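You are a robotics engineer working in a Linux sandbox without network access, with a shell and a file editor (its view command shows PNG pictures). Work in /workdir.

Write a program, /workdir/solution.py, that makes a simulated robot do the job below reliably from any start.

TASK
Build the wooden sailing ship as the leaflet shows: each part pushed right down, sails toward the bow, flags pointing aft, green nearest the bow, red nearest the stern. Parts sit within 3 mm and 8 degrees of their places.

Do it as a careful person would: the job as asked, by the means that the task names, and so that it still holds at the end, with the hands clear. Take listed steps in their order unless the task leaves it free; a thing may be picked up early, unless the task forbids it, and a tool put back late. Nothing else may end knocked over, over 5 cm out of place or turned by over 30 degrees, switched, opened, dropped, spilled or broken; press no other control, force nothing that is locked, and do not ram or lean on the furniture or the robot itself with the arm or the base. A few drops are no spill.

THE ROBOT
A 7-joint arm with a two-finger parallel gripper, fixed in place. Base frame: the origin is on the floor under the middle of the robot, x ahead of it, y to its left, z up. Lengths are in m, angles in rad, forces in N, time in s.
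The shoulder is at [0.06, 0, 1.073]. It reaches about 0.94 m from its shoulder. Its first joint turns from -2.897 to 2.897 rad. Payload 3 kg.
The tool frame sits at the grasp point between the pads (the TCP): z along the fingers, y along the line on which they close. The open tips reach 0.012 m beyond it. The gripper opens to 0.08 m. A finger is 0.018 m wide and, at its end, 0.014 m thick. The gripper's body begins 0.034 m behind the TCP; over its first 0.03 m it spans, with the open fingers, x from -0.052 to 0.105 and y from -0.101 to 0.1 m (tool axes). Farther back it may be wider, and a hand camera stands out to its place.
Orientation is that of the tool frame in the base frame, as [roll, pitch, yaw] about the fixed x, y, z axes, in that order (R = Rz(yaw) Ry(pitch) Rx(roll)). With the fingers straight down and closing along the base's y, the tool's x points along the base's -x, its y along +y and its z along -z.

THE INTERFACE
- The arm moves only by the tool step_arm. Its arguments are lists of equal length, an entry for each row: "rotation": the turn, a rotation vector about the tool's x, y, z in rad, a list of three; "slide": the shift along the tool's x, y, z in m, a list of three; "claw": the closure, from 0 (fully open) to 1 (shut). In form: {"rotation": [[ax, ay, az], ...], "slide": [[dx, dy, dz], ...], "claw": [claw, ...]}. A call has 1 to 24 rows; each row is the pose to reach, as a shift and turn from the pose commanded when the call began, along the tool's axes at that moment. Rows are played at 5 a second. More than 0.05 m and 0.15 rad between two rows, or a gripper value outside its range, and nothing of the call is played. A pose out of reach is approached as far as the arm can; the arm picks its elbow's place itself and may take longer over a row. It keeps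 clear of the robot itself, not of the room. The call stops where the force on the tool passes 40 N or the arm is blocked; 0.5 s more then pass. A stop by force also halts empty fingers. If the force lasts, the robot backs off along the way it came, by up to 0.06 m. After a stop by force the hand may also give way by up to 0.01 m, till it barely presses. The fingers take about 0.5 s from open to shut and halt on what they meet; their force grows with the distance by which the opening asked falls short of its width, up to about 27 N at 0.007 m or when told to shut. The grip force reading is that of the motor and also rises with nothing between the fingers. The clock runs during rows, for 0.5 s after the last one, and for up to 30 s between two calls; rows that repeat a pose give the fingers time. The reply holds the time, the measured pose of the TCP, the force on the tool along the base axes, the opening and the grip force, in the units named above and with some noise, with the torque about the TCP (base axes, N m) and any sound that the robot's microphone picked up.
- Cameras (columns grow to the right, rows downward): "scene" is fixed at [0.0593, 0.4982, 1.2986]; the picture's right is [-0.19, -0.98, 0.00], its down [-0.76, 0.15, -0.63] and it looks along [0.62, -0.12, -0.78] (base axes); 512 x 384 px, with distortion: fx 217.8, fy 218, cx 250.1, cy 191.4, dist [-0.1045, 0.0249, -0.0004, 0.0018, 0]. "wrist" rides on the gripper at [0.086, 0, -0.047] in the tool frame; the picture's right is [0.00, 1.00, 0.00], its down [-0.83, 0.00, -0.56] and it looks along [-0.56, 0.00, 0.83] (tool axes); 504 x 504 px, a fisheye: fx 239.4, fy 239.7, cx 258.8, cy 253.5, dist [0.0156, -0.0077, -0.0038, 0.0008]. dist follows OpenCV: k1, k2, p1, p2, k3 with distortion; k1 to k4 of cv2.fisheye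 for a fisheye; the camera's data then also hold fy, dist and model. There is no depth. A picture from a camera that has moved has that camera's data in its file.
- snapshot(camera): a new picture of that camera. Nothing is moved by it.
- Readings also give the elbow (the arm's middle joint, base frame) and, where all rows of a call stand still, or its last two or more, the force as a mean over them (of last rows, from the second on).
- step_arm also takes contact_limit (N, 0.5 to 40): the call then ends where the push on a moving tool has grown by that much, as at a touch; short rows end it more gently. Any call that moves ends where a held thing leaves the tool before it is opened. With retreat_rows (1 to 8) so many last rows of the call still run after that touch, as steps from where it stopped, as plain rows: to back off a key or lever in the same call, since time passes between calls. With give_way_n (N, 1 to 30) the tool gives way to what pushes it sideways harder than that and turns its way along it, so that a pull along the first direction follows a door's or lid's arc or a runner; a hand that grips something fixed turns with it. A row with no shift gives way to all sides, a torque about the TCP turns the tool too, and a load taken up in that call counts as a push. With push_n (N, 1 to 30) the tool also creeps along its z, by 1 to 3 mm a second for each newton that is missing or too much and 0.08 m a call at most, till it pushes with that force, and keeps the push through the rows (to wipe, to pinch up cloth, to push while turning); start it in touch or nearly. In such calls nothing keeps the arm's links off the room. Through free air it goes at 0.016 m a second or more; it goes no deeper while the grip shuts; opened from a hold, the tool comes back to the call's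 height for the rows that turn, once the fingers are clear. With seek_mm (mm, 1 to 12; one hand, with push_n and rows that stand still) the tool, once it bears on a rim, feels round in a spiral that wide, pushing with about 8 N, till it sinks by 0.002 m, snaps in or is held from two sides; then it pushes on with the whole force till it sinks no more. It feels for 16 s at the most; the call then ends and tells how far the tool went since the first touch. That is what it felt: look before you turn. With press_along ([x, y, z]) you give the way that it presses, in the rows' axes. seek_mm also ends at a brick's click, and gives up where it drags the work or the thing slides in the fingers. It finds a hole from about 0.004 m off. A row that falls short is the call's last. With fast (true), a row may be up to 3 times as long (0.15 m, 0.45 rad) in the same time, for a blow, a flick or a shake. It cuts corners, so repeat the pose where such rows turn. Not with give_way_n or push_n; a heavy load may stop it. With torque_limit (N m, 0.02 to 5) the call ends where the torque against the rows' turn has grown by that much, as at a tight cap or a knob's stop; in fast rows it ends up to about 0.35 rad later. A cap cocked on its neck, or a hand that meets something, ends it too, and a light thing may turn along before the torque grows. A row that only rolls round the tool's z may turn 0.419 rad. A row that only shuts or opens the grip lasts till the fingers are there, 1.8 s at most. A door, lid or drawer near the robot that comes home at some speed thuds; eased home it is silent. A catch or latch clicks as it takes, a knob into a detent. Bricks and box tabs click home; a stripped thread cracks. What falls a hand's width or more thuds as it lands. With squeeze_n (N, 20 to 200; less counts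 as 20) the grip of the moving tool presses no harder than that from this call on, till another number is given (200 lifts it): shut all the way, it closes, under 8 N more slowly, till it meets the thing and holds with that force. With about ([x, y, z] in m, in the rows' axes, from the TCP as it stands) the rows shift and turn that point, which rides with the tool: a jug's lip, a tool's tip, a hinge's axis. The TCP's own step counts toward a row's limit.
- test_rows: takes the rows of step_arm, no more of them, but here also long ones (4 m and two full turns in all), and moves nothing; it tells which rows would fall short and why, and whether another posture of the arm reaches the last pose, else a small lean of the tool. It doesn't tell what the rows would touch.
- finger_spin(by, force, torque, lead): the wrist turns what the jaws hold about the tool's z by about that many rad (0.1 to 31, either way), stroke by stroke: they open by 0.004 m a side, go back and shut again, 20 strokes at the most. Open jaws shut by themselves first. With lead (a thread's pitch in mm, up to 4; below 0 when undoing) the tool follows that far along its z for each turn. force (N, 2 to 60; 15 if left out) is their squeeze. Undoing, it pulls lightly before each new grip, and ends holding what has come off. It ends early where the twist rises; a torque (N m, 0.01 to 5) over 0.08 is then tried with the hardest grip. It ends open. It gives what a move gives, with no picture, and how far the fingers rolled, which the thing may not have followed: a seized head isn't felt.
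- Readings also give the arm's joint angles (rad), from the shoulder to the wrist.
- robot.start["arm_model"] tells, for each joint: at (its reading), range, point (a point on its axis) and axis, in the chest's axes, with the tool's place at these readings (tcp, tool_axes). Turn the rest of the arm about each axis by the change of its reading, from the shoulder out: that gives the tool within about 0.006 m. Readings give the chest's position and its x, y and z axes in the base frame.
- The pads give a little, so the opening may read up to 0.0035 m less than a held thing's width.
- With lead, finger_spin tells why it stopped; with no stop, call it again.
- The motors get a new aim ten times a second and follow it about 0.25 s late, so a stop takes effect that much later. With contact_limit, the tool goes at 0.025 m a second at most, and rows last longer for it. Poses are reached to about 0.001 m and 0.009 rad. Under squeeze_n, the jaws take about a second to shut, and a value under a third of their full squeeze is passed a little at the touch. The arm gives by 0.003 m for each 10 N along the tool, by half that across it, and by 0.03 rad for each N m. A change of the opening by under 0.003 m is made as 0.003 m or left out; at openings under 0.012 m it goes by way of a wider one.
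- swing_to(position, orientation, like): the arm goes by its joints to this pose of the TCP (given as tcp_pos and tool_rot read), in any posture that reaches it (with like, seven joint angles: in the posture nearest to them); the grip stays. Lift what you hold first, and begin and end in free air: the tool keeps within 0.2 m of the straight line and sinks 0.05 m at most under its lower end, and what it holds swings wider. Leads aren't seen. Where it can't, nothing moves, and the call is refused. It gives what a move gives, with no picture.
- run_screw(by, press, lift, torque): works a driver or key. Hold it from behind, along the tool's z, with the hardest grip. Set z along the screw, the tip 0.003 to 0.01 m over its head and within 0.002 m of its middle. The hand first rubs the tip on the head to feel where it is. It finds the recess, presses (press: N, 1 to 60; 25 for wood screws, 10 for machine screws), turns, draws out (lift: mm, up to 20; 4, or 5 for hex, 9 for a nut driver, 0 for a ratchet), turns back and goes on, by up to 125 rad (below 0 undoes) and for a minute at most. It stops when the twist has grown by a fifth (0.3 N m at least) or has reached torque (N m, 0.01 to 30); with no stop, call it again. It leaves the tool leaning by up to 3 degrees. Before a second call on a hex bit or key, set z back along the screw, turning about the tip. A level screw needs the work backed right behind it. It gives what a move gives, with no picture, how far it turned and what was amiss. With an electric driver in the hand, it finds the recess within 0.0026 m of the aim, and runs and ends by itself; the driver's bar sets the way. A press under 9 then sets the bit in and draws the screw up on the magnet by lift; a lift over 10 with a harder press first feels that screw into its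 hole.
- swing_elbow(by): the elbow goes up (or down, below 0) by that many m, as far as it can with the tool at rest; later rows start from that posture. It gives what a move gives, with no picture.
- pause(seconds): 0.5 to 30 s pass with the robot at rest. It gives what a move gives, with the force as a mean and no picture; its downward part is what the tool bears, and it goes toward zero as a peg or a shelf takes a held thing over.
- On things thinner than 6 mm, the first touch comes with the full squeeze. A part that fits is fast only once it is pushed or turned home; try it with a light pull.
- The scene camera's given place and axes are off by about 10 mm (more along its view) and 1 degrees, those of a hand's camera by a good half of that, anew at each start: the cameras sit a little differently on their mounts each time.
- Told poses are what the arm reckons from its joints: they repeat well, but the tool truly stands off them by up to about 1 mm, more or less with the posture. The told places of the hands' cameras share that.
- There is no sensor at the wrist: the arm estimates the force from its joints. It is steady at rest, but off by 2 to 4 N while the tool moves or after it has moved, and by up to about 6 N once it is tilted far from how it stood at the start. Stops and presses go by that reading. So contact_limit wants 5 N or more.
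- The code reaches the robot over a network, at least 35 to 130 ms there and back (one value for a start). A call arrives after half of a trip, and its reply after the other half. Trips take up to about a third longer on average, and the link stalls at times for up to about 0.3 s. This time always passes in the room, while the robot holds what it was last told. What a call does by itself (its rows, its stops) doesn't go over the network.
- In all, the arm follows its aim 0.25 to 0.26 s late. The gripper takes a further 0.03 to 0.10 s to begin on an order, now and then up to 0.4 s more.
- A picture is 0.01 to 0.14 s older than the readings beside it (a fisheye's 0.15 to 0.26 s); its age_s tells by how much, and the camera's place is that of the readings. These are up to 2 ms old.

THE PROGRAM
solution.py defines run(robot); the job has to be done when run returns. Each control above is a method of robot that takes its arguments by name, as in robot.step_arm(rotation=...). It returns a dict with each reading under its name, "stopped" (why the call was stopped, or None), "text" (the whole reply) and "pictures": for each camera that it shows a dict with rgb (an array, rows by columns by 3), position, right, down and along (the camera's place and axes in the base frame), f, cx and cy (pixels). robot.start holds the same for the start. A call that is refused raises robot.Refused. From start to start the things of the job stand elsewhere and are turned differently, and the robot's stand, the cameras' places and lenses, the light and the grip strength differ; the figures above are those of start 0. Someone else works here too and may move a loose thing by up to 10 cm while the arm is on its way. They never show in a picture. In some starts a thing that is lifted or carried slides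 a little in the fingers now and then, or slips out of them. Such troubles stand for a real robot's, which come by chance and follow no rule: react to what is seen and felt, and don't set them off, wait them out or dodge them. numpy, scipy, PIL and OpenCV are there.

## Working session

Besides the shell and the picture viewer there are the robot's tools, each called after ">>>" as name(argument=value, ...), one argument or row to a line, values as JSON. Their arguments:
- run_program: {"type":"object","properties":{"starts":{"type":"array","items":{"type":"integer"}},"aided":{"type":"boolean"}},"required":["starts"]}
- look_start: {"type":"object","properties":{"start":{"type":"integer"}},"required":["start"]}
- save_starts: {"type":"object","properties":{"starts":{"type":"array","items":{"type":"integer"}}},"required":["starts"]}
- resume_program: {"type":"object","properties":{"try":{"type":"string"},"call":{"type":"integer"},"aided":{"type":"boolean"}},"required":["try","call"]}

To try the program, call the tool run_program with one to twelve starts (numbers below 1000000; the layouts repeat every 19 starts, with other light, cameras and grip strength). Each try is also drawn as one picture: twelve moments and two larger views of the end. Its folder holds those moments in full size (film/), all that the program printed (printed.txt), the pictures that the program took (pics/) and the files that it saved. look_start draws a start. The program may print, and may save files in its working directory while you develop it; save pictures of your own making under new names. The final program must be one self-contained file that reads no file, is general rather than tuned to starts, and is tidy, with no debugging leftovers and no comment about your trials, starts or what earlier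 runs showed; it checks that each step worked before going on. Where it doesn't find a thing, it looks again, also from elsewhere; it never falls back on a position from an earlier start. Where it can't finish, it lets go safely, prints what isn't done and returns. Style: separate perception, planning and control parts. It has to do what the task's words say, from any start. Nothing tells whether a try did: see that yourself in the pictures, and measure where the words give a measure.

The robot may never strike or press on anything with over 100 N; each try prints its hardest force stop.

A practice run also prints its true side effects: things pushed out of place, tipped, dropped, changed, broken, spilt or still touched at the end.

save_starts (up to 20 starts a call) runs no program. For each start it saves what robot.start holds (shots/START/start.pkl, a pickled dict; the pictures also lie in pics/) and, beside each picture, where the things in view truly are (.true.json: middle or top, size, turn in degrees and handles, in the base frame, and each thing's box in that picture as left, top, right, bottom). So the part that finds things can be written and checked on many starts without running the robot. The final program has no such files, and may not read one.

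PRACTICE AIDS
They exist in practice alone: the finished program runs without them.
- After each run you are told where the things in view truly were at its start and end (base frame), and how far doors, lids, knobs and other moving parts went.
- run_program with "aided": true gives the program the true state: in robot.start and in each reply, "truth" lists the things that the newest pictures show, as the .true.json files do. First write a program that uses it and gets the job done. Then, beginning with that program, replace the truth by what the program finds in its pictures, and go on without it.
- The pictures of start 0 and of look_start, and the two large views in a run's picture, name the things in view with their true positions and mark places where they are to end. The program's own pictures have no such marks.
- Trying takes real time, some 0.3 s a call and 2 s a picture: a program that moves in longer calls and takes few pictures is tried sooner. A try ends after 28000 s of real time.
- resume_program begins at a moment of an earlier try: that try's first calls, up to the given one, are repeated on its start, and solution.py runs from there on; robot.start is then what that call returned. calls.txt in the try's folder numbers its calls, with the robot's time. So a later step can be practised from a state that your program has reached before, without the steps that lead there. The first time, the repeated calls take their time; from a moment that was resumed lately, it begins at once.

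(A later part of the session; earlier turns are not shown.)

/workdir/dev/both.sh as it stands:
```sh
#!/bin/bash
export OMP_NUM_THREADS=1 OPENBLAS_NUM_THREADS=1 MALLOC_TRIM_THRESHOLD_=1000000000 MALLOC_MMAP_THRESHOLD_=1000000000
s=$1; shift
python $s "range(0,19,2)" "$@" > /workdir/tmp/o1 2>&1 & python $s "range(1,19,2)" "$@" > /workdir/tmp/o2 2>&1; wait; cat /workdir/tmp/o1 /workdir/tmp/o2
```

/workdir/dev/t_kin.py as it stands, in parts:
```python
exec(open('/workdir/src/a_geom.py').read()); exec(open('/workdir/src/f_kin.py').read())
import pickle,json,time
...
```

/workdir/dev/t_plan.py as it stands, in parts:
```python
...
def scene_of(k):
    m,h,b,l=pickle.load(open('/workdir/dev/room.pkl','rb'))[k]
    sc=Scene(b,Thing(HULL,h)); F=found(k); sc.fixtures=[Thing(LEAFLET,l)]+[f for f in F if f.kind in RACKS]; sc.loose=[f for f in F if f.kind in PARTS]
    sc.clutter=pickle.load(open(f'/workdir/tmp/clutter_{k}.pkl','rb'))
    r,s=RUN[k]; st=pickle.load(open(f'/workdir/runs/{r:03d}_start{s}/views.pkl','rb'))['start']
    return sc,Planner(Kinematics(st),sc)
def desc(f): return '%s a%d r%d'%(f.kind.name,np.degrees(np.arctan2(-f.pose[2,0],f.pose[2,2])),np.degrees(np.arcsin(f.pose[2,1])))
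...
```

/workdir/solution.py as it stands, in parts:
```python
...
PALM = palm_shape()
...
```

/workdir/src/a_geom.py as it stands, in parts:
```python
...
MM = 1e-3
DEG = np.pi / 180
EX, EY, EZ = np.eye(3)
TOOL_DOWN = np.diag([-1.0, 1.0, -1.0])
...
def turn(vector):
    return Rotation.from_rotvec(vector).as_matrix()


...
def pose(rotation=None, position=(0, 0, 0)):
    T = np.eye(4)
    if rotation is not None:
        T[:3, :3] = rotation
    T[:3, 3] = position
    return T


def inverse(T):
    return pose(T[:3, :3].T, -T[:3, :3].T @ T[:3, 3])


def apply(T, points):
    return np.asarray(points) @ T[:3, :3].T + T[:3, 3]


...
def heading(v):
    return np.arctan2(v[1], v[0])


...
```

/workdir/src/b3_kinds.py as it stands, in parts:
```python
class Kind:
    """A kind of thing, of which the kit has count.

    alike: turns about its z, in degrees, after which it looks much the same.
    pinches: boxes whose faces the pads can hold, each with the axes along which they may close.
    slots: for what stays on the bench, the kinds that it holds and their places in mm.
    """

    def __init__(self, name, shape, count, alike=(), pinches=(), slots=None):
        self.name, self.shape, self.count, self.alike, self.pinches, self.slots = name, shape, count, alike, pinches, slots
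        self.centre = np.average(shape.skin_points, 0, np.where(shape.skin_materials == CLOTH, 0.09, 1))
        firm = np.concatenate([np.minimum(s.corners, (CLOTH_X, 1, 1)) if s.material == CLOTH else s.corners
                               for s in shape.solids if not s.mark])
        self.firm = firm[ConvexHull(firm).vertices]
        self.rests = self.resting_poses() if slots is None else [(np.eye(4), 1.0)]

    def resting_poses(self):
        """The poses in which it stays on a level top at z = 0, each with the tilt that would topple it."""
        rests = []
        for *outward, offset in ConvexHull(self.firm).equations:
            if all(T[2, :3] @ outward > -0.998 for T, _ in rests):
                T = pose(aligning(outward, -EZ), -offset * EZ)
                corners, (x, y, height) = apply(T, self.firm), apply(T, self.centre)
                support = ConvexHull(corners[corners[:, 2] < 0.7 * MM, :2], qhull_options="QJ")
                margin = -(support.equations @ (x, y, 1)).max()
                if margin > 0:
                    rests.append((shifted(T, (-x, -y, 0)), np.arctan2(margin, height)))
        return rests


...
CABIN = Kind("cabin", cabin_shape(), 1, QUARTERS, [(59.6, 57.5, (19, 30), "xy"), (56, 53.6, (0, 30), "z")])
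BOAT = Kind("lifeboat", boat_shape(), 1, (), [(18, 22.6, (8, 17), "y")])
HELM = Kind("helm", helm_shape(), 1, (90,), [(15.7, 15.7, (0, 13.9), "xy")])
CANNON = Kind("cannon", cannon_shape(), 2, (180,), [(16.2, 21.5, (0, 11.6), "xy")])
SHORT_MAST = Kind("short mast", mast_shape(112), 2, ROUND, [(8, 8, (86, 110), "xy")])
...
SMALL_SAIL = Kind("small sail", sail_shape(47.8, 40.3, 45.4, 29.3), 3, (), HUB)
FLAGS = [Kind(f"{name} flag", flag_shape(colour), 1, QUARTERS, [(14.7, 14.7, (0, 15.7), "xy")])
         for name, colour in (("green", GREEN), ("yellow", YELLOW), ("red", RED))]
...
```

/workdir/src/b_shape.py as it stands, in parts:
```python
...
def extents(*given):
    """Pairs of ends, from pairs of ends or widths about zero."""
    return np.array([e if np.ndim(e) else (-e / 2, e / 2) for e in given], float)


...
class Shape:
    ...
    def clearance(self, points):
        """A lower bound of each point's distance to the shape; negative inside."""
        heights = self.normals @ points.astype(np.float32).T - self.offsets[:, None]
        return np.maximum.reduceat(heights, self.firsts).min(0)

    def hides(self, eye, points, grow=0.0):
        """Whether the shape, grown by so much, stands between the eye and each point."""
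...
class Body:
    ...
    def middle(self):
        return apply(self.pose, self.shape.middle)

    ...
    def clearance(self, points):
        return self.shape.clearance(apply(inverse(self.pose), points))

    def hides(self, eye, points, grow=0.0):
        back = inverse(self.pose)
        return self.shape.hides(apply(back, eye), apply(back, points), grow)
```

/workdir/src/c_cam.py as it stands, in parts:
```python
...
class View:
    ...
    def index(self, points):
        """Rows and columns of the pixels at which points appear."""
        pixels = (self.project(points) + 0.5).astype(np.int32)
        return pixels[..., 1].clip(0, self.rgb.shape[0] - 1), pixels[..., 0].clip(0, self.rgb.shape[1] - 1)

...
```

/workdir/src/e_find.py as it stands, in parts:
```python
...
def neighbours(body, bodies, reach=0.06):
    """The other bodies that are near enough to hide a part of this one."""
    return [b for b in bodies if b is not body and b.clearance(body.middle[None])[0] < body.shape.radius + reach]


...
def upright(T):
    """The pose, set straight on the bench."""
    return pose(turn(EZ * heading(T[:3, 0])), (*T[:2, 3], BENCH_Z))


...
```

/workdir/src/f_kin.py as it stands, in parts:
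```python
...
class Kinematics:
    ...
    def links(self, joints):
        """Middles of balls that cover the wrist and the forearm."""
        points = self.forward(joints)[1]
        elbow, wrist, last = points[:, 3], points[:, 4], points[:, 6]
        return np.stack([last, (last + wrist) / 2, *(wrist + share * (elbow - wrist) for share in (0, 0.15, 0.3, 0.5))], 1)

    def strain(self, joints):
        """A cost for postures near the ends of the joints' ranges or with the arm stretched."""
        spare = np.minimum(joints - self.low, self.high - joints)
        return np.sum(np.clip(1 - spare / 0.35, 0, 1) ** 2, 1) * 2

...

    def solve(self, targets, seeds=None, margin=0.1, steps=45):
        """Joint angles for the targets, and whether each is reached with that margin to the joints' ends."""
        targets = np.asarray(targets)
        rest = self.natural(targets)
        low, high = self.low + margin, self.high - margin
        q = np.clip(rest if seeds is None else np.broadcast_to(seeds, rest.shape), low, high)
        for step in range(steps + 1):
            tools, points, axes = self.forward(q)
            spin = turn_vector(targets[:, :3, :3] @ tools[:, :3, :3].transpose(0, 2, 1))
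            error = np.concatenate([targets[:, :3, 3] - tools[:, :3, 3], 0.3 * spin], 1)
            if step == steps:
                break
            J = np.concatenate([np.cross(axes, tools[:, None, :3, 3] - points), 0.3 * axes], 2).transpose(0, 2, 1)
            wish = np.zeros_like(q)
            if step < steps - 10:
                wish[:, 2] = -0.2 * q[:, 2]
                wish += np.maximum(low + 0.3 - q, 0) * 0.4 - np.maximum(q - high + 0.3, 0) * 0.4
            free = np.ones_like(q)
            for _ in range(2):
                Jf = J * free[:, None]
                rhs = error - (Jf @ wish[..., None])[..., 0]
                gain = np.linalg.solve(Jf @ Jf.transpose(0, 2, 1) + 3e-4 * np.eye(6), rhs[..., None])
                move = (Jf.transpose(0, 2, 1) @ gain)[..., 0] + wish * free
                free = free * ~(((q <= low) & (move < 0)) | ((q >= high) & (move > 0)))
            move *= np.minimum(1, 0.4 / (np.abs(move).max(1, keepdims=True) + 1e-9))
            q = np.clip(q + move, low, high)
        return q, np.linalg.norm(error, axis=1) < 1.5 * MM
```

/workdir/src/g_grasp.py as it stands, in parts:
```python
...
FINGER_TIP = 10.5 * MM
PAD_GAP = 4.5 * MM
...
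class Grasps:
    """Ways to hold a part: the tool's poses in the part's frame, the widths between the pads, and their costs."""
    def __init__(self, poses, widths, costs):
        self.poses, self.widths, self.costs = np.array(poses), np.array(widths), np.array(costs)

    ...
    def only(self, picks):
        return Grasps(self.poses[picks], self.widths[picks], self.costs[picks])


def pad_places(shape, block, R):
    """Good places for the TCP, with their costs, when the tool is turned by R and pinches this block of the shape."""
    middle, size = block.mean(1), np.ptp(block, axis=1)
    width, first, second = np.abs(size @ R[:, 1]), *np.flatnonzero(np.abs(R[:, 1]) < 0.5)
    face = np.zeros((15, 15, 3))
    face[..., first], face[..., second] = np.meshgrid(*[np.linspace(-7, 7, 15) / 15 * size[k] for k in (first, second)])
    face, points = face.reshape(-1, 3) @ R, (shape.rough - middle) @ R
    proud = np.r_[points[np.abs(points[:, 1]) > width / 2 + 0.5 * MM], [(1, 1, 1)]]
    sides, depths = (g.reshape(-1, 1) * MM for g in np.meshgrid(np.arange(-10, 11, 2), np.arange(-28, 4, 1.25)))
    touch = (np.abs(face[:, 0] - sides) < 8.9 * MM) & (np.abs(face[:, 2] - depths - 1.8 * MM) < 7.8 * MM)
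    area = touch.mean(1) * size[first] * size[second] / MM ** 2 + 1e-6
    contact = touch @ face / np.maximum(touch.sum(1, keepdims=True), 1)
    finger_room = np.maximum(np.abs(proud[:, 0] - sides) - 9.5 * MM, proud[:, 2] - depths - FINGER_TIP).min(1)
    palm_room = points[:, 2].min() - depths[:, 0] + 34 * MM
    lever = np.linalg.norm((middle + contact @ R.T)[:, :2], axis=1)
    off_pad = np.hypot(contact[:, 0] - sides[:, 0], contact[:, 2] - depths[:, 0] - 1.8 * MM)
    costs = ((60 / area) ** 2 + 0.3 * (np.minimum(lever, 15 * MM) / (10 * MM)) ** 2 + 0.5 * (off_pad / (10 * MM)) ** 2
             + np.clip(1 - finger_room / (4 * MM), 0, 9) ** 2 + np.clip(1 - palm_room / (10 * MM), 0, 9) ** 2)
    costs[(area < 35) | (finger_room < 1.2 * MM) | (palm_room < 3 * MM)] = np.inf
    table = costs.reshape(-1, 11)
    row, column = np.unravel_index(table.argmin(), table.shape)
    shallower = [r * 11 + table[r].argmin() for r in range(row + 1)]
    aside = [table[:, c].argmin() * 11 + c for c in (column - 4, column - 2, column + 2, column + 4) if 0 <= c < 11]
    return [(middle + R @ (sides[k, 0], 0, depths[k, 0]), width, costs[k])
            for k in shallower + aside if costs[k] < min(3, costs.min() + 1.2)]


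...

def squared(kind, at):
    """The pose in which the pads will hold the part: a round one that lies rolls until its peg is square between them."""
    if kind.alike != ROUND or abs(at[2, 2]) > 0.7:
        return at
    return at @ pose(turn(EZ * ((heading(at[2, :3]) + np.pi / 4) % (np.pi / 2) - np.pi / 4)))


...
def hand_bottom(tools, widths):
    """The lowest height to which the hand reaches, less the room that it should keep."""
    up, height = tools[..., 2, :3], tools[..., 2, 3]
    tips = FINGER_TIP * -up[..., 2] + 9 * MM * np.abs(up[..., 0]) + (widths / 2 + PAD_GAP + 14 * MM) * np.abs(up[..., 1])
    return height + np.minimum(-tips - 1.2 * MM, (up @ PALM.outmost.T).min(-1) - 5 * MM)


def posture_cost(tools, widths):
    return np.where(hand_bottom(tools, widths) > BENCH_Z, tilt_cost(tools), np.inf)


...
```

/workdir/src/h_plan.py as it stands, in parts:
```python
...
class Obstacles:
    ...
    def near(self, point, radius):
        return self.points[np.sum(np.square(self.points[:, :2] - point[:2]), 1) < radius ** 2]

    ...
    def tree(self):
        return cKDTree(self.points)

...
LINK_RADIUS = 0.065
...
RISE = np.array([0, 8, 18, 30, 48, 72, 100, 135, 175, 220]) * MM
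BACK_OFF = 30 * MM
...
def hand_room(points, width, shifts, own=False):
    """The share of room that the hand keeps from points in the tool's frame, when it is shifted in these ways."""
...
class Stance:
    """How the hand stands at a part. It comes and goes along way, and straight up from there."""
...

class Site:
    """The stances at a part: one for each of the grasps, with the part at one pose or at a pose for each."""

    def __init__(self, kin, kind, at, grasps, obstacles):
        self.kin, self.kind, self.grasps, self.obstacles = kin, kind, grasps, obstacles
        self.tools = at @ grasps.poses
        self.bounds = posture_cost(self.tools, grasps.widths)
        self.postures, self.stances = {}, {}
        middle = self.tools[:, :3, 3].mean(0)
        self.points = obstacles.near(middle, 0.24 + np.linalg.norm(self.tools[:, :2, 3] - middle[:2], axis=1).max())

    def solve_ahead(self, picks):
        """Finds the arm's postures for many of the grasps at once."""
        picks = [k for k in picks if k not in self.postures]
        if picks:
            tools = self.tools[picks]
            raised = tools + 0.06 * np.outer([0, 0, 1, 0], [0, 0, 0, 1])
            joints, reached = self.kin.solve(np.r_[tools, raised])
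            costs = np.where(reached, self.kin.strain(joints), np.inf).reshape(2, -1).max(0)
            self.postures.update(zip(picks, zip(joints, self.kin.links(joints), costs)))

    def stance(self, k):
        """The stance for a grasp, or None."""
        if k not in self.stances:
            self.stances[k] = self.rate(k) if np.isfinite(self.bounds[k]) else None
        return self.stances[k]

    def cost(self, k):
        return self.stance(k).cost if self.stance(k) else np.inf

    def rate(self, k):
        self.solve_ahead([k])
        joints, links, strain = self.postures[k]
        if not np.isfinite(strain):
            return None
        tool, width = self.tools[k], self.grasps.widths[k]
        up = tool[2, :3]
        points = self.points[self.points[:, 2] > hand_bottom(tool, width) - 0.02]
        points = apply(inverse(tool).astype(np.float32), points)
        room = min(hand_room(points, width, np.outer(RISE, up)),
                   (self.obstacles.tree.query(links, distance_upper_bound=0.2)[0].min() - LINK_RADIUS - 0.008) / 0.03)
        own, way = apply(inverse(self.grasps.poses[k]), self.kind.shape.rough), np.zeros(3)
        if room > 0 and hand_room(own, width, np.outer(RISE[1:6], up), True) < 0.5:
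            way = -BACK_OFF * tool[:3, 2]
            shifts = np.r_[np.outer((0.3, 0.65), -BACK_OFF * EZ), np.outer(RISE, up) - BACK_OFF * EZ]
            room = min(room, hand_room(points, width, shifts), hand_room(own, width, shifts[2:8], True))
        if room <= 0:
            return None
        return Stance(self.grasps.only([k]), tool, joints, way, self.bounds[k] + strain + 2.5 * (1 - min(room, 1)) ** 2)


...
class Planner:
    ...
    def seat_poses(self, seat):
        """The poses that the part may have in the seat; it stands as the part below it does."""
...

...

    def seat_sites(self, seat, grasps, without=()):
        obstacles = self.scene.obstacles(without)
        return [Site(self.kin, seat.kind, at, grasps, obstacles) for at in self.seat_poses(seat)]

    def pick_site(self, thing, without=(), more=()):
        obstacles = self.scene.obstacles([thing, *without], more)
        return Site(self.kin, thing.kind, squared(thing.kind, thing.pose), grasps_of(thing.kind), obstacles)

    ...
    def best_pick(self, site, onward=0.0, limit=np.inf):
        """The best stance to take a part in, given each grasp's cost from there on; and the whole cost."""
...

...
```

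```bash
cd /workdir && cat > dev/why.py <<'E'
import sys; sys.path.insert(0,'/workdir/dev')
import t_plan
from t_plan import *
def why(P,f,without=()):
    sc=P.scene; site=P.pick_site(f,without); c=site.grasps.costs+site.bounds; o=np.argsort(c); o=o[np.isfinite(c[o])]
    site.solve_ahead(o); R=collections.Counter(); best={}
    B=[(t.kind.name,apply(t.pose,t.shape.rough)) for t in sc.things if t is not f and t not in without]+[('clutter',sc.clutter)]
    B=[(n,p[np.linalg.norm(p-f.middle,axis=1)<0.3]) for n,p in B]; B=[(n,p) for n,p in B if len(p)]
    for k in o[:400]:
        j,l,s=site.postures[k]
        if not np.isfinite(s): R['ik']+=1; continue
        T=site.tools[k]; w=site.grasps.widths[k]; why=[]
        for n,p in B:
            q=apply(inverse(T),p).astype(np.float32)
            if hand_room(q,w,np.outer(RISE,T[2,:3]))<=0:
                pal=min(PALM.clearance(q-r*T[2,:3]).min() for r in RISE)
                why.append(n+(':palm' if pal<0.004 else ':finger')); best[why[-1]]=max(best.get(why[-1],-1),round(float(pal)*1e3))
            if np.linalg.norm(p[::5,None]-l,axis=2).min()<LINK_RADIUS+0.008: why.append(n+':link')
        R[','.join(sorted(set(why))) or ('ok' if site.stance(k) else 'own/way')]+=1
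    l=inverse(sc.hull.pose)@f.pose
    return '%s at %s yaw %d r%.2f n%d %s'%(desc(f),(l[:2,3]*1e3).round(),heading(l[:3,1])/DEG-90,np.linalg.norm(f.middle[:2]-[.06,0]),len(o),R.most_common(3))
if __name__=='__main__':
  for k in eval(sys.argv[1]):
    sc,P=scene_of(k)
    for f in sc.loose:
        if f.pose[2,2]>0.99 and abs(f.lowest-.74)<.004: f.pose=upright(f.pose)
    for f in sc.loose:
        if not P.best_pick(P.pick_site(f,sc.loose))[0]: print(k,why(P,f,sc.loose),flush=True)
E
time bash dev/both.sh dev/why.py
```

```text
2 helm a0 r0 at [  5. 142.] yaw -45 r0.76 n80 [('hull:palm', 26), ('ik', 19), ('leaflet:palm', 14)]
2 lifeboat a0 r0 at [  62. -120.] yaw -173 r0.49 n176 [('hull:palm', 176)]
6 cannon a0 r0 at [157. -80.] yaw -263 r0.54 n42 [('hull:link,hull:palm', 37), ('hull:palm', 4), ('hull:link,hull:palm,rack of the small sails:palm', 1)]
6 cannon a0 r0 at [210. 105.] yaw 31 r0.72 n42 [('hull:palm,leaflet:palm', 10), ('hull:palm', 9), ('leaflet:palm', 8)]
6 large sail a-51 r0 at [-261.  -92.] yaw -57 r0.68 n115 [('hull:palm,rack of the large sails:link,rack of the large sails:palm', 50), ('hull:palm,rack of the large sails:finger', 31), ('ik', 17)]
8 small sail a-43 r0 at [ 187. -214.] yaw -237 r0.38 n130 [('rack of the small sails:palm', 130)]
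8 cannon a0 r0 at [265. -81.] yaw 32 r0.52 n42 [('hull:palm', 12), ('rack of the small sails:palm', 12), ('hull:link,hull:palm', 12)]
10 cannon a0 r0 at [-14. 109.] yaw -132 r0.77 n42 [('hull:link,hull:palm', 16), ('ik', 12), ('hull:palm', 10)]
10 cannon a0 r0 at [230. 149.] yaw -46 r0.82 n42 [('ik', 28), ('leaflet:palm', 13), ('hull:palm,leaflet:palm', 1)]
12 large sail a179 r0 at [-401. -181.] yaw 22 r0.76 n31 [('clutter:palm,rack of the large sails:palm', 24), ('rack of the large sails:palm', 5), ('clutter:palm', 2)]
12 cannon a0 r0 at [102. -98.] yaw -128 r0.61 n42 [('hull:link,hull:palm', 26), ('hull:palm', 16)]
14 large sail a-51 r0 at [-375.  -68.] yaw 77 r0.78 n117 [('clutter:palm', 43), ('clutter:palm,rack of the large sails:link,rack of the large sails:palm', 27), ('clutter:palm,rack of the large sails:palm', 23)]
14 helm a0 r0 at [-15.  86.] yaw 27 r0.80 n80 [('ik', 38), ('hull:link,hull:palm', 27), ('hull:link,hull:palm,leaflet:palm', 15)]
16 red flag a0 r0 at [  95. -118.] yaw -19 r0.63 n128 [('hull:palm', 49), ('hull:link,hull:palm', 33), ('hull:palm,rack of the small sails:palm', 21)]
16 small sail a-90 r0 at [ 134. -149.] yaw -34 r0.62 n18 [('hull:palm', 12), ('hull:link,hull:palm', 6)]
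18 large sail a-37 r0 at [-378. -215.] yaw -170 r0.71 n182 [('rack of the large sails:link,rack of the large sails:palm', 118), ('clutter:link,clutter:palm,rack of the large sails:finger', 26), ('clutter:palm,rack of the large sails:link,rack of the large sails:palm', 12)]
18 topmast a0 r0 at [215. 213.] yaw -195 r0.86 n572 [('ik', 356), ('leaflet:palm', 44)]
18 cannon a0 r0 at [ 148. -116.] yaw -72 r0.53 n42 [('hull:palm', 42)]
1 helm a0 r0 at [-437. -122.] yaw -145 r0.77 n80 [('ik', 27), ('clutter:link,clutter:palm', 24), ('clutter:palm,rack of the large sails:link,rack of the large sails:palm', 9)]
3 cannon a0 r0 at [  17. -110.] yaw -224 r0.51 n42 [('hull:palm', 26), ('hull:link,hull:palm', 16)]
3 lifeboat a0 r0 at [-193.  -82.] yaw -189 r0.63 n176 [('hull:link,hull:palm', 126), ('hull:link,hull:palm,rack of the large sails:palm', 17), ('hull:palm,rack of the large sails:palm', 11)]
5 small sail a-90 r32 at [397. -95.] yaw -181 r0.53 n0 []
5 lifeboat a0 r0 at [ 66. 106.] yaw -43 r0.66 n176 [('hull:link,hull:palm', 80), ('hull:palm', 63), ('hull:palm,leaflet:palm', 27)]
5 helm a0 r0 at [-54. 122.] yaw -60 r0.70 n80 [('hull:palm,leaflet:palm', 50), ('hull:link,hull:palm,leaflet:palm', 17), ('hull:link,hull:palm', 6)]
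7 small sail a-27 r0 at [ 232. -144.] yaw -108 r0.55 n196 [('rack of the small sails:finger', 64), ('rack of the small sails:link,rack of the small sails:palm', 49), ('rack of the small sails:palm', 37)]
7 red flag a0 r0 at [182. -71.] yaw -196 r0.61 n128 [('hull:link,hull:palm', 69), ('hull:palm', 31), ('hull:palm,rack of the small sails:palm', 15)]
7 cannon a0 r0 at [231. 186.] yaw -174 r0.88 n42 [('ik', 42)]
7 small sail a-90 r-32 at [383. -35.] yaw 4 r0.73 n0 []
9 large sail a-90 r0 at [467. 169.] yaw 29 r0.66 n20 [('rack of the large sails:link,rack of the large sails:palm', 20)]
11 small sail a-43 r0 at [-331.  260.] yaw -269 r0.54 n133 [('clutter:palm', 76), ('clutter:palm,rack of the small sails:link,rack of the small sails:palm', 33), ('clutter:palm,rack of the small sails:link', 17)]
11 cannon a0 r0 at [-232.  -18.] yaw -217 r0.73 n42 [('hull:link,hull:palm', 34), ('ik', 6), ('hull:link', 2)]
11 lifeboat a0 r0 at [ 26. 132.] yaw -164 r0.53 n176 [('hull:palm', 161), ('hull:link,hull:palm', 15)]
13 small sail a-40 r-1 at [-336.  315.] yaw 20 r0.47 n127 [('rack of the small sails:palm', 39), ('clutter:link,clutter:palm', 33), ('clutter:palm,rack of the small sails:palm', 23)]
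15 small sail a-42 r0 at [ 361. -230.] yaw -82 r0.46 n130 [('clutter:palm', 85), ('clutter:palm,rack of the small sails:link,rack of the small sails:palm', 26), ('clutter:palm,rack of the small sails:link', 10)]
15 cannon a0 r0 at [ 157. -103.] yaw -261 r0.48 n42 [('hull:palm', 42)]
17 large sail a-51 r0 at [-343.  -98.] yaw -188 r0.72 n116 [('rack of the large sails:palm', 74), ('rack of the large sails:link,rack of the large sails:palm', 30), ('clutter:palm,rack of the large sails:palm', 8)]
real	1m7.974s
user	2m10.005s
sys	0m2.740s
```

```bash
cd /workdir
python - <<'E'
p='src/g_grasp.py'; s=open(p).read()
a=s.index('def pad_places'); b=s.index('def squared')
s=s[:a]+'''def pad_places(shape, block, axis, R, slack=0.0):
    """Good places for the TCP, with widths and costs, when the tool is turned by R and pinches this block along the axis.

    slack tells how far the rest of the shape may stand out between the pads.
    """
    middle, size = block.mean(1), np.ptp(block, axis=1)
    width, first, second = size @ np.abs(R[:, 1]) + 2 * slack, (axis + 1) % 3, (axis + 2) % 3
    face = np.zeros((11, 11, 3))
    face[..., first], face[..., second] = np.meshgrid(*[np.linspace(-5, 5, 11) / 11 * size[k] for k in (first, second)])
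    face, points = face.reshape(-1, 3) @ R, (shape.rough - middle) @ R
    proud = points[(np.abs(points[:, 1]) > width / 2 + 0.5 * MM) & (np.abs(points[:, 0]) < 25 * MM)]
    proud = np.r_[proud, [(1, 1, 1)]]
    sides, depths = (g.reshape(-1, 1) * MM for g in np.meshgrid(np.arange(-10, 11, 2), np.arange(-20, 4, 1.25)))
    touch = (np.abs(face[:, 0] - sides) < 8.9 * MM) & (np.abs(face[:, 2] - depths - 1.8 * MM) < 7.8 * MM)
    area = touch.mean(1) * size[first] * size[second] / MM ** 2 + 1e-6
    contact = touch @ face / np.maximum(touch.sum(1, keepdims=True), 1)
    finger_room = np.maximum(np.abs(proud[:, 0] - sides) - 9.5 * MM, proud[:, 2] - depths - FINGER_TIP).min(1)
    palm_room = points[:, 2].min() - depths[:, 0] + 34 * MM
    lever = np.linalg.norm((middle + contact @ R.T)[:, :2], axis=1)
    off_pad = np.hypot(contact[:, 0] - sides[:, 0], contact[:, 2] - depths[:, 0] - 1.8 * MM)
    costs = ((60 / area) ** 2 + 0.3 * (np.minimum(lever, 15 * MM) / (10 * MM)) ** 2 + 0.5 * (off_pad / (10 * MM)) ** 2
             + np.clip(1 - finger_room / (4 * MM), 0, 9) ** 2 + np.clip(1 - palm_room / (10 * MM), 0, 9) ** 2)
    costs[(area < 35) | (finger_room < 1.2 * MM) | (palm_room < 3 * MM) | (width > 0.078 - 2 * PAD_GAP)] = np.inf
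    table = costs.reshape(-1, 11)
    row, column = np.unravel_index(table.argmin(), table.shape)
    shallower = [r * 11 + table[r].argmin() for r in range(row + 1)]
    aside = [table[:, c].argmin() * 11 + c for c in (column - 4, column - 2, column + 2, column + 4) if 0 <= c < 11]
    return [(pose(R * flip, middle + R @ (sides[k, 0], 0, depths[k, 0])), width, costs[k])
            for k in shallower + aside if costs[k] < min(3, costs.min() + 1.5) for flip in ((1, 1, 1), (-1, -1, 1))]


def blocks(pinches):
    return [(extents(*block) * MM, "xyz".index(axis)) for *block, axes in pinches for axis in axes]


@functools.cache
def grasps_of(kind):
    """The grasps that hold the part squarely, by two flat faces."""
    rows = []
    for (block, axis), angle in itertools.product(blocks(kind.pinches), np.arange(0, 360, 9)):
        R = turn(np.eye(3)[axis] * angle * DEG) @ np.roll(np.eye(3), axis - 1, 0)
        rows += pad_places(kind.shape, block, axis, R)
    return Grasps(*zip(*rows))


def rough_grasps(thing):
    """Grasps at any heading that will do to shift the part; the pads may take it askew or by its ends."""
    rows, kind = [], thing.kind
    for yaw, lean, roll in itertools.product(np.arange(0, 180, 10), np.arange(-45, 46, 15), (0, -13, 13)):
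        R = thing.pose[:3, :3].T @ Rotation.from_euler("ZYX", (yaw, lean, roll), degrees=True).as_matrix() @ TOOL_DOWN
        for number, (block, axis) in enumerate(blocks(kind.pinches) + blocks(kind.ends)):
            skew = np.arccos(min(abs(R[axis, 1]), 1))
            if skew < 47 * DEG:
                extra = (skew / (40 * DEG)) ** 2 + abs(lean) * DEG * skew + abs(roll) / 20 + 0.5 * (number >= len(blocks(kind.pinches)))
                places = pad_places(kind.shape, block, axis, R, min(5 * MM, 12 * MM * skew))
                rows += [(T, width, cost + extra) for T, width, cost in places]
    grasps = Grasps(*zip(*rows))
    return grasps.only(np.isfinite(posture_cost(thing.pose @ grasps.poses, grasps.widths)))


'''+s[b:]
open(p,'w').write(s)
p='src/b3_kinds.py'; s=open(p).read()
s=s.replace('''    slots: for what''','''    ends: further such boxes, which do only to shift the part.
    slots: for what''')
s=s.replace('''    def __init__(self, name, shape, count, alike=(), pinches=(), slots=None):
        self.name, self.shape, self.count, self.alike, self.pinches, self.slots = name, shape, count, alike, pinches, slots
''','''    def __init__(self, name, shape, count, alike=(), pinches=(), ends=(), slots=None):
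        self.name, self.shape, self.count, self.alike = name, shape, count, alike
        self.pinches, self.ends, self.slots = pinches, ends, slots
''')
s=s.replace('[(18, 22.6, (8, 17), "y")])','[(18, 22.6, (8, 17), "y")], [(58.6, 9, (8, 17), "x")])')
s=s.replace('[(15.7, 15.7, (0, 13.9), "xy")])','[(15.7, 15.7, (0, 13.9), "xy")], [(7, 24, (19, 31), "y")])')
s=s.replace('[(16.2, 21.5, (0, 11.6), "xy")])','[(16.2, 21.5, (0, 11.6), "xy")], [(8, (-20, 10.7), (11, 21), "y")])')
open(p,'w').write(s)
p='src/h_plan.py'; s=open(p).read()
s=s.replace('''    def pick_site(self, thing, without=(), more=()):
        obstacles = self.scene.obstacles([thing, *without], more)
        return''','''    def pick_site(self, thing, without=(), more=(), rough=None):
        obstacles = self.scene.obstacles([thing, *without], more)
        if rough is not None:
            return Site(self.kin, thing.kind, thing.pose, rough, obstacles)
        return''')
open(p,'w').write(s)
p='dev/why.py'; s=open(p).read()
s=s.replace("def why(P,f,without=()):","def why(P,f,without=(),rough=None):").replace("site=P.pick_site(f,without)","site=P.pick_site(f,without,rough=rough)").replace("o[:400]","o[::max(1,len(o)//400)]")
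s=s.replace("        if not P.best_pick(P.pick_site(f,sc.loose))[0]: print(k,why(P,f,sc.loose),flush=True)","""        if not P.best_pick(P.pick_site(f,sc.loose))[0]:
            t=time.time(); g=rough_grasps(f); t1=time.time()-t; st,c=P.best_pick(P.pick_site(f,sc.loose,rough=g)); c2=P.best_pick(P.pick_site(f,rough=g))[1]
            if st: print(k,desc(f),'c %.1f/%.1f g%.1f n%d t%.1f %.1f'%(c,c2,st.grasp.costs[0],len(g),t1,time.time()-t),'axis',st.grasp.poses[0,:3,1].round(2),'tilt %d'%(np.arccos(-st.tool[2,2])/DEG),flush=True)
            else: print(k,'FAIL',why(P,f,sc.loose,g),flush=True)""")
open(p,'w').write(s)
E
time bash dev/both.sh dev/why.py
```

```text
2 helm a0 r0 c 2.1/2.1 g1.8 n4220 t0.6 7.2 axis [-0.1  -0.97 -0.22] tilt 19
2 lifeboat a0 r0 c 1.2/1.3 g1.1 n1826 t0.4 3.7 axis [ 1.   -0.02  0.  ] tilt 15
6 cannon a0 r0 c 1.8/2.0 g1.2 n1920 t0.6 4.6 axis [-0.04  1.    0.  ] tilt 15
6 cannon a0 r0 c 2.9/2.9 g0.5 n1930 t0.7 7.1 axis [-0.98  0.21 -0.  ] tilt 15
6 large sail a-51 r0 c 4.9/inf g2.9 n76 t0.3 0.7 axis [-0.22 -0.97 -0.1 ] tilt 13
8 cannon a0 r0 c 1.5/2.2 g0.3 n1932 t0.6 3.9 axis [-0.98 -0.21  0.  ] tilt 0
10 cannon a0 r0 c 5.8/5.8 g2.7 n1930 t0.6 11.0 axis [ 0.24 -0.94  0.22] tilt 19
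10 cannon a0 r0 c 1.8/3.0 g1.1 n1920 t0.6 3.6 axis [-0.85 -0.52  0.  ] tilt 15
12 large sail a179 r0 c 5.0/inf g2.6 n33 t0.3 0.6 axis [ 0.19 -0.98  0.  ] tilt 14
12 cannon a0 r0 c 1.2/3.7 g0.7 n1910 t0.6 6.0 axis [ 0.94 -0.35  0.  ] tilt 15
14 large sail a-51 r0 c 4.7/inf g2.6 n83 t0.3 0.8 axis [-0.21 -0.97 -0.1 ] tilt 12
14 FAIL helm a0 r0 at [-15.  86.] yaw 27 r0.80 n4185 [('ik', 214), ('hull:link,hull:palm,leaflet:palm', 107), ('hull:link,hull:palm', 98)]
16 red flag a0 r0 c 1.1/4.2 g0.8 n1152 t0.4 4.7 axis [-0.9  -0.44 -0.  ] tilt 15
16 FAIL small sail a-90 r0 at [ 134. -149.] yaw -34 r0.62 n2 [('hull:palm', 2)]
18 FAIL large sail a-37 r0 at [-378. -215.] yaw -170 r0.71 n494 [('rack of the large sails:link,rack of the large sails:palm', 379), ('clutter:palm,rack of the large sails:link,rack of the large sails:palm', 27), ('clutter:link,clutter:palm,rack of the large sails:finger', 26)]
18 topmast a0 r0 c 1.3/1.3 g0.8 n11472 t0.5 4.3 axis [ 0.9   0.43 -0.  ] tilt 30
18 cannon a0 r0 c 1.2/1.2 g1.1 n1920 t0.6 1.6 axis [ 0.38 -0.92  0.  ] tilt 0
1 helm a0 r0 c 3.4/5.0 g1.6 n4390 t0.6 15.2 axis [ 0.44  0.9  -0.  ] tilt 14
3 cannon a0 r0 c 1.1/2.4 g0.8 n2116 t0.7 5.1 axis [ 0.91  0.42 -0.  ] tilt 15
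3 lifeboat a0 r0 c 2.7/inf g1.4 n1820 t0.4 11.7 axis [-0.99 -0.16 -0.  ] tilt 15
5 small sail a-90 r32 c 4.8/4.8 g3.8 n17 t0.1 0.3 axis [ 0.52 -0.82  0.23] tilt 29
5 lifeboat a0 r0 c 1.9/1.9 g1.3 n1834 t0.4 6.6 axis [-0.53 -0.85  0.  ] tilt 15
5 helm a0 r0 c 1.9/1.9 g1.1 n4456 t0.7 6.2 axis [-0.09 -1.   -0.  ] tilt 15
7 FAIL small sail a-27 r0 at [ 232. -144.] yaw -108 r0.55 n724 [('rack of the small sails:link,rack of the small sails:palm', 228), ('rack of the small sails:finger', 195), ('rack of the small sails:palm', 95)]
7 red flag a0 r0 c 2.0/2.8 g1.3 n1004 t0.4 5.2 axis [0.63 0.78 0.  ] tilt 15
7 small sail a-90 r-32 c 5.3/inf g2.9 n25 t0.2 0.4 axis [-0.35 -0.91 -0.23] tilt 32
/workdir/src/h_plan.py:114: RuntimeWarning: Mean of empty slice.
  middle = self.tools[:, :3, 3].mean(0)
numpy/_core/_methods.py:136: RuntimeWarning: invalid value encountered in divide
  ret = um.true_divide(
Traceback (most recent call last):
  File "/workdir/dev/why.py", line 29, in <module>
    t=time.time(); g=rough_grasps(f); t1=time.time()-t; st,c=P.best_pick(P.pick_site(f,sc.loose,rough=g)); c2=P.best_pick(P.pick_site(f,rough=g))[1]
                                                                         ~~~~~~~~~~~^^^^^^^^^^^^^^^^^^^^
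  File "/workdir/src/h_plan.py", line 199, in pick_site
    return Site(self.kin, thing.kind, thing.pose, rough, obstacles)
  File "/workdir/src/h_plan.py", line 115, in __init__
    self.points = obstacles.near(middle, 0.24 + np.linalg.norm(self.tools[:, :2, 3] - middle[:2], axis=1).max())
                                                ~~~~~~~~~~~~~~~~~~~~~~~~~~~~~~~~~~~~~~~~~~~~~~~~~~~~~~~~~~~~~^^
ValueError: zero-size array to reduction operation maximum which has no identity
real	2m17.952s
user	3m41.781s
sys	0m2.651s
```

```bash
cd /workdir && python - <<'E'
p='src/g_grasp.py'; s=open(p).read()
s=s.replace('''    proud = points[(np.abs(points[:, 1]) > width / 2 + 0.5 * MM) & (np.abs(points[:, 0]) < 25 * MM)]
    proud = np.r_[proud, [(1, 1, 1)]]
''','''    beyond, finger = np.abs(points[:, 1]) - width / 2, PAD_GAP + 16 * MM + np.clip(-0.8 * points[:, 2] - 5 * MM, 0, 12 * MM)
    proud = np.r_[points[(beyond > 0.5 * MM) & (beyond < finger) & (np.abs(points[:, 0]) < 25 * MM)], [(1, 1, 1)]]
''')
s=s.replace('''        self.poses, self.widths, self.costs = np.array(poses), np.array(widths), np.array(costs)''','''        self.poses, self.widths, self.costs = np.reshape(poses, (-1, 4, 4)), np.array(widths), np.array(costs)''')
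s=s.replace('''    rows, kind = [], thing.kind
''','''    rows, kind = [(np.eye(4), 0, np.inf)], thing.kind
''').replace("    return grasps.only(np.isfinite(posture_cost(thing.pose @ grasps.poses, grasps.widths)))","    return grasps.only(np.isfinite(grasps.costs + posture_cost(thing.pose @ grasps.poses, grasps.widths)))")
open(p,'w').write(s)
p='src/b3_kinds.py'; s=open(p).read()
s=s.replace('[(7, 24, (19, 31), "y")])','[(7, 24, (19, 31), "y"), (3, 18, (20, 35), "x")])')
s=s.replace('[(8, (-20, 10.7), (11, 21), "y")])','[(8, (-20, 10.7), (11, 21), "y"), (8, (-12, 10), (12, 19), "x")])')
s=s.replace('[(14.7, 14.7, (0, 15.7), "xy")])','[(14.7, 14.7, (0, 15.7), "xy")], [((-9, 2), 3.4, (21, 35), "y")])')
open(p,'w').write(s)
p='src/f_kin.py'; s=open(p).read()
s=s.replace("margin=0.1, steps=45","margin=0.1, steps=32")
open(p,'w').write(s)
p='src/h_plan.py'; s=open(p).read()
a=s.index('class Site:'); b=s.index('# ====',a)
s=s[:a]+'''class Site:
    """The stances at a part, for each of the grasps with the part at each of the poses; they are worked out on demand."""

    def __init__(self, kin, kind, poses, grasps, obstacles):
        self.kin, self.kind, self.grasps, self.obstacles = kin, kind, grasps, obstacles
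        self.tools = np.array(poses)[:, None] @ grasps.poses
        self.bounds = posture_cost(self.tools, grasps.widths)
        self.points = [obstacles.near(apply(at, kind.shape.middle), 0.24 + kind.shape.radius) for at in poses]
        self.stances = {}

    def costs(self, picks):
        """The costs of the stances for these grasps, a row for each of the part's poses."""
        keys = list(itertools.product(range(len(self.tools)), picks))
        self.work_out([key for key in keys if key not in self.stances and np.isfinite(self.bounds[key])])
        return np.reshape([self.stances[key].cost if self.stances.get(key) else np.inf for key in keys], (len(self.tools), -1))

    def stance(self, k):
        """The best stance for a grasp, or None."""
        return self.stances.get((self.costs([k]).argmin(), k))

    def work_out(self, keys):
        self.stances.update(dict.fromkeys(keys))
        free = [(key, room, way) for key in keys for room, way in [self.hand_way(*key)] if room > 0]
        if not free:
            return
        tools = np.array([self.tools[key] for key, _, _ in free])
        joints, reached = self.kin.solve(tools)
        raised, reached_too = self.kin.solve(tools + 0.06 * np.outer((0, 0, 1, 0), (0, 0, 0, 1)), joints, steps=8)
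        strains = np.maximum(self.kin.strain(joints), self.kin.strain(raised))
        link_rooms = (self.obstacles.tree.query(self.kin.links(joints), distance_upper_bound=0.12)[0].min(1) - LINK_RADIUS - 0.005) / 0.03
        for n, (key, room, way) in enumerate(free):
            if reached[n] and reached_too[n] and link_rooms[n] > 0:
                cost = self.bounds[key] + strains[n] + 2.5 * (1 - min(room, link_rooms[n])) ** 2
                self.stances[key] = Stance(self.grasps.only([key[1]]), tools[n], joints[n], way, cost)

    def hand_way(self, place, k):
        """The share of room that the hand has as it comes and goes, and the way that it takes."""
        tool, width, points = self.tools[place, k], self.grasps.widths[k], self.points[place]
        up = tool[2, :3]
        points = apply(inverse(tool).astype(np.float32), points[points[:, 2] > hand_bottom(tool, width) - 0.02])
        room = hand_room(points, width, np.outer(RISE, up))
        if room > 0 and up[2] > -0.999:
            own = apply(inverse(self.grasps.poses[k]), self.kind.shape.rough)
            if hand_room(own, width, np.outer(RISE[1:6], up), True) < 0.3:
                shifts = np.r_[np.outer((0.3, 0.65), -BACK_OFF * EZ), np.outer(RISE, up) - BACK_OFF * EZ]
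                return min(room, hand_room(points, width, shifts), hand_room(own, width, shifts[2:8], True)), -BACK_OFF * tool[:3, 2]
        return room, np.zeros(3)


def cheapest(bounds, costs, limit=np.inf):
    """The index with the least cost, and that cost. bounds are lower bounds, by which most costs need not be worked out."""
    best, order, size = None, np.argsort(bounds), 12
    while len(order := order[bounds[order] < limit - 0.05]):
        values = costs(order[:size], limit)
        if values.min() < limit:
            best, limit = order[values.argmin()], values.min()
        order, size = order[size:], min(2 * size, 300)
    return best, limit


'''+s[b:]
a=s.index('    def seat_sites(');
s=s[:a]+'''    def seat_site(self, seat, grasps, without=()):
        return Site(self.kin, seat.kind, self.seat_poses(seat), grasps, self.scene.obstacles(without))

    def pick_site(self, thing, without=(), more=(), rough=None):
        obstacles = self.scene.obstacles([thing, *without], more)
        if rough is not None:
            return Site(self.kin, thing.kind, [thing.pose], rough, obstacles)
        return Site(self.kin, thing.kind, [squared(thing.kind, thing.pose)], grasps_of(thing.kind), obstacles)

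    def covering(self, thing):
        """The loose parts that lie over this one."""
        def lies_over(other):
            points = apply(other.pose, other.shape.rough)
            points = points[thing.clearance(points) > 1.5 * MM]
            return thing.hides(thing.middle - 5 * EZ, points).sum() > 2

        return [other for other in neighbours(thing, self.scene.loose, 0.0) if lies_over(other)]

    def best_pick(self, site, onward=0.0, then=None, limit=np.inf):
        """The best stance to take a part in, and the whole cost with what follows: a cost for each grasp, or a site."""
        def costs(picks, limit):
            values = given[picks] + site.costs(picks).min(0)
            if then is not None:
                hopeful = values + following[picks] < limit
                values[hopeful] += then.costs(picks[hopeful]).min(0)
                values[~hopeful] = np.inf
            return values

        given, following = site.grasps.costs + onward, 0 if then is None else then.bounds.min(0)
        k, cost = cheapest(given + site.bounds.min(0) + following, costs, limit)
        return (None, np.inf) if k is None else (site.stance(k), cost)
'''
open(p,'w').write(s)
p='dev/why.py'; s=open(p).read()
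s=s.replace("c=site.grasps.costs+site.bounds;","c=site.grasps.costs+site.bounds[0];").replace("site.solve_ahead(o); R","o=o[::max(1,len(o)//300)]; J,OK=P.kin.solve(site.tools[0,o]) if len(o) else ([],[]); R")
s=s.replace("for k in o[::max(1,len(o)//400)]:\n        j,l,s=site.postures[k]\n        if not np.isfinite(s): R","for k,j,ok in zip(o,J,OK):\n        l=P.kin.links(j[None])[0]\n        if not ok: R").replace("site.tools[k]","site.tools[0,k]").replace("LINK_RADIUS+0.008","LINK_RADIUS+0.005")
s=s.replace("            if st: print(","            if st and c<2.5: pass\n            elif st: print(")
open(p,'w').write(s)
E
time bash dev/both.sh dev/why.py
```

```text
6 large sail a-51 r0 c 3.8/inf g2.3 n128 t0.2 0.8 axis [-0.22 -0.97 -0.1 ] tilt 13
10 cannon a0 r0 c 5.8/5.8 g2.7 n3679 t0.8 15.7 axis [ 0.24 -0.94  0.22] tilt 19
12 large sail a179 r0 c 3.1/inf g1.6 n57 t0.3 0.5 axis [ 0.19 -0.98  0.  ] tilt 14
14 large sail a-51 r0 c 3.2/inf g2.7 n165 t0.2 0.7 axis [-0.24 -0.97 -0.05] tilt 19
/workdir/dev/why.py:31: RuntimeWarning: invalid value encountered in arccos
  elif st: print(k,desc(f),'c %.1f/%.1f g%.1f n%d t%.1f %.1f'%(c,c2,st.grasp.costs[0],len(g),t1,time.time()-t),'axis',st.grasp.poses[0,:3,1].round(2),'tilt %d'%(np.arccos(-st.tool[2,2])/DEG),flush=True)
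Traceback (most recent call last):
  File "/workdir/dev/why.py", line 31, in <module>
    elif st: print(k,desc(f),'c %.1f/%.1f g%.1f n%d t%.1f %.1f'%(c,c2,st.grasp.costs[0],len(g),t1,time.time()-t),'axis',st.grasp.poses[0,:3,1].round(2),'tilt %d'%(np.arccos(-st.tool[2,2])/DEG),flush=True)
                                                                                                                                                        ~~~~~~~~~^^~~~~~~~~~~~~~~~~~~~~~~~~~~~~~
ValueError: cannot convert float NaN to integer
3 lifeboat a0 r0 c 2.5/inf g1.1 n1820 t0.4 7.1 axis [ 1.   -0.02 -0.  ] tilt 15
5 small sail a-90 r32 c 4.6/4.6 g3.8 n17 t0.1 0.3 axis [ 0.52 -0.82  0.23] tilt 29
7 FAIL small sail a-27 r0 at [ 232. -144.] yaw -108 r0.55 n423 [('rack of the small sails:finger', 120), ('rack of the small sails:link,rack of the small sails:palm', 102), ('rack of the small sails:palm', 88)]
7 small sail a-90 r-32 c 5.0/inf g2.9 n25 t0.2 0.3 axis [-0.35 -0.91 -0.23] tilt 32
9 FAIL large sail a-90 r0 at [467. 169.] yaw 29 r0.66 n1 [('rack of the large sails:link,rack of the large sails:palm', 1)]
13 small sail a-43 r0 c 6.2/6.2 g3.5 n173 t0.2 0.7 axis [ 0.27 -0.96  0.04] tilt 19
15 small sail a-42 r0 c 2.7/4.6 g1.3 n187 t0.2 0.7 axis [0.18 0.97 0.14] tilt 13
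17 FAIL large sail a-51 r0 at [-343.  -98.] yaw -188 r0.72 n153 [('rack of the large sails:palm', 94), ('rack of the large sails:link,rack of the large sails:palm', 57), ('hull:palm,rack of the large sails:link,rack of the large sails:palm', 2)]
real	1m40.001s
user	3m2.337s
sys	0m1.713s
```

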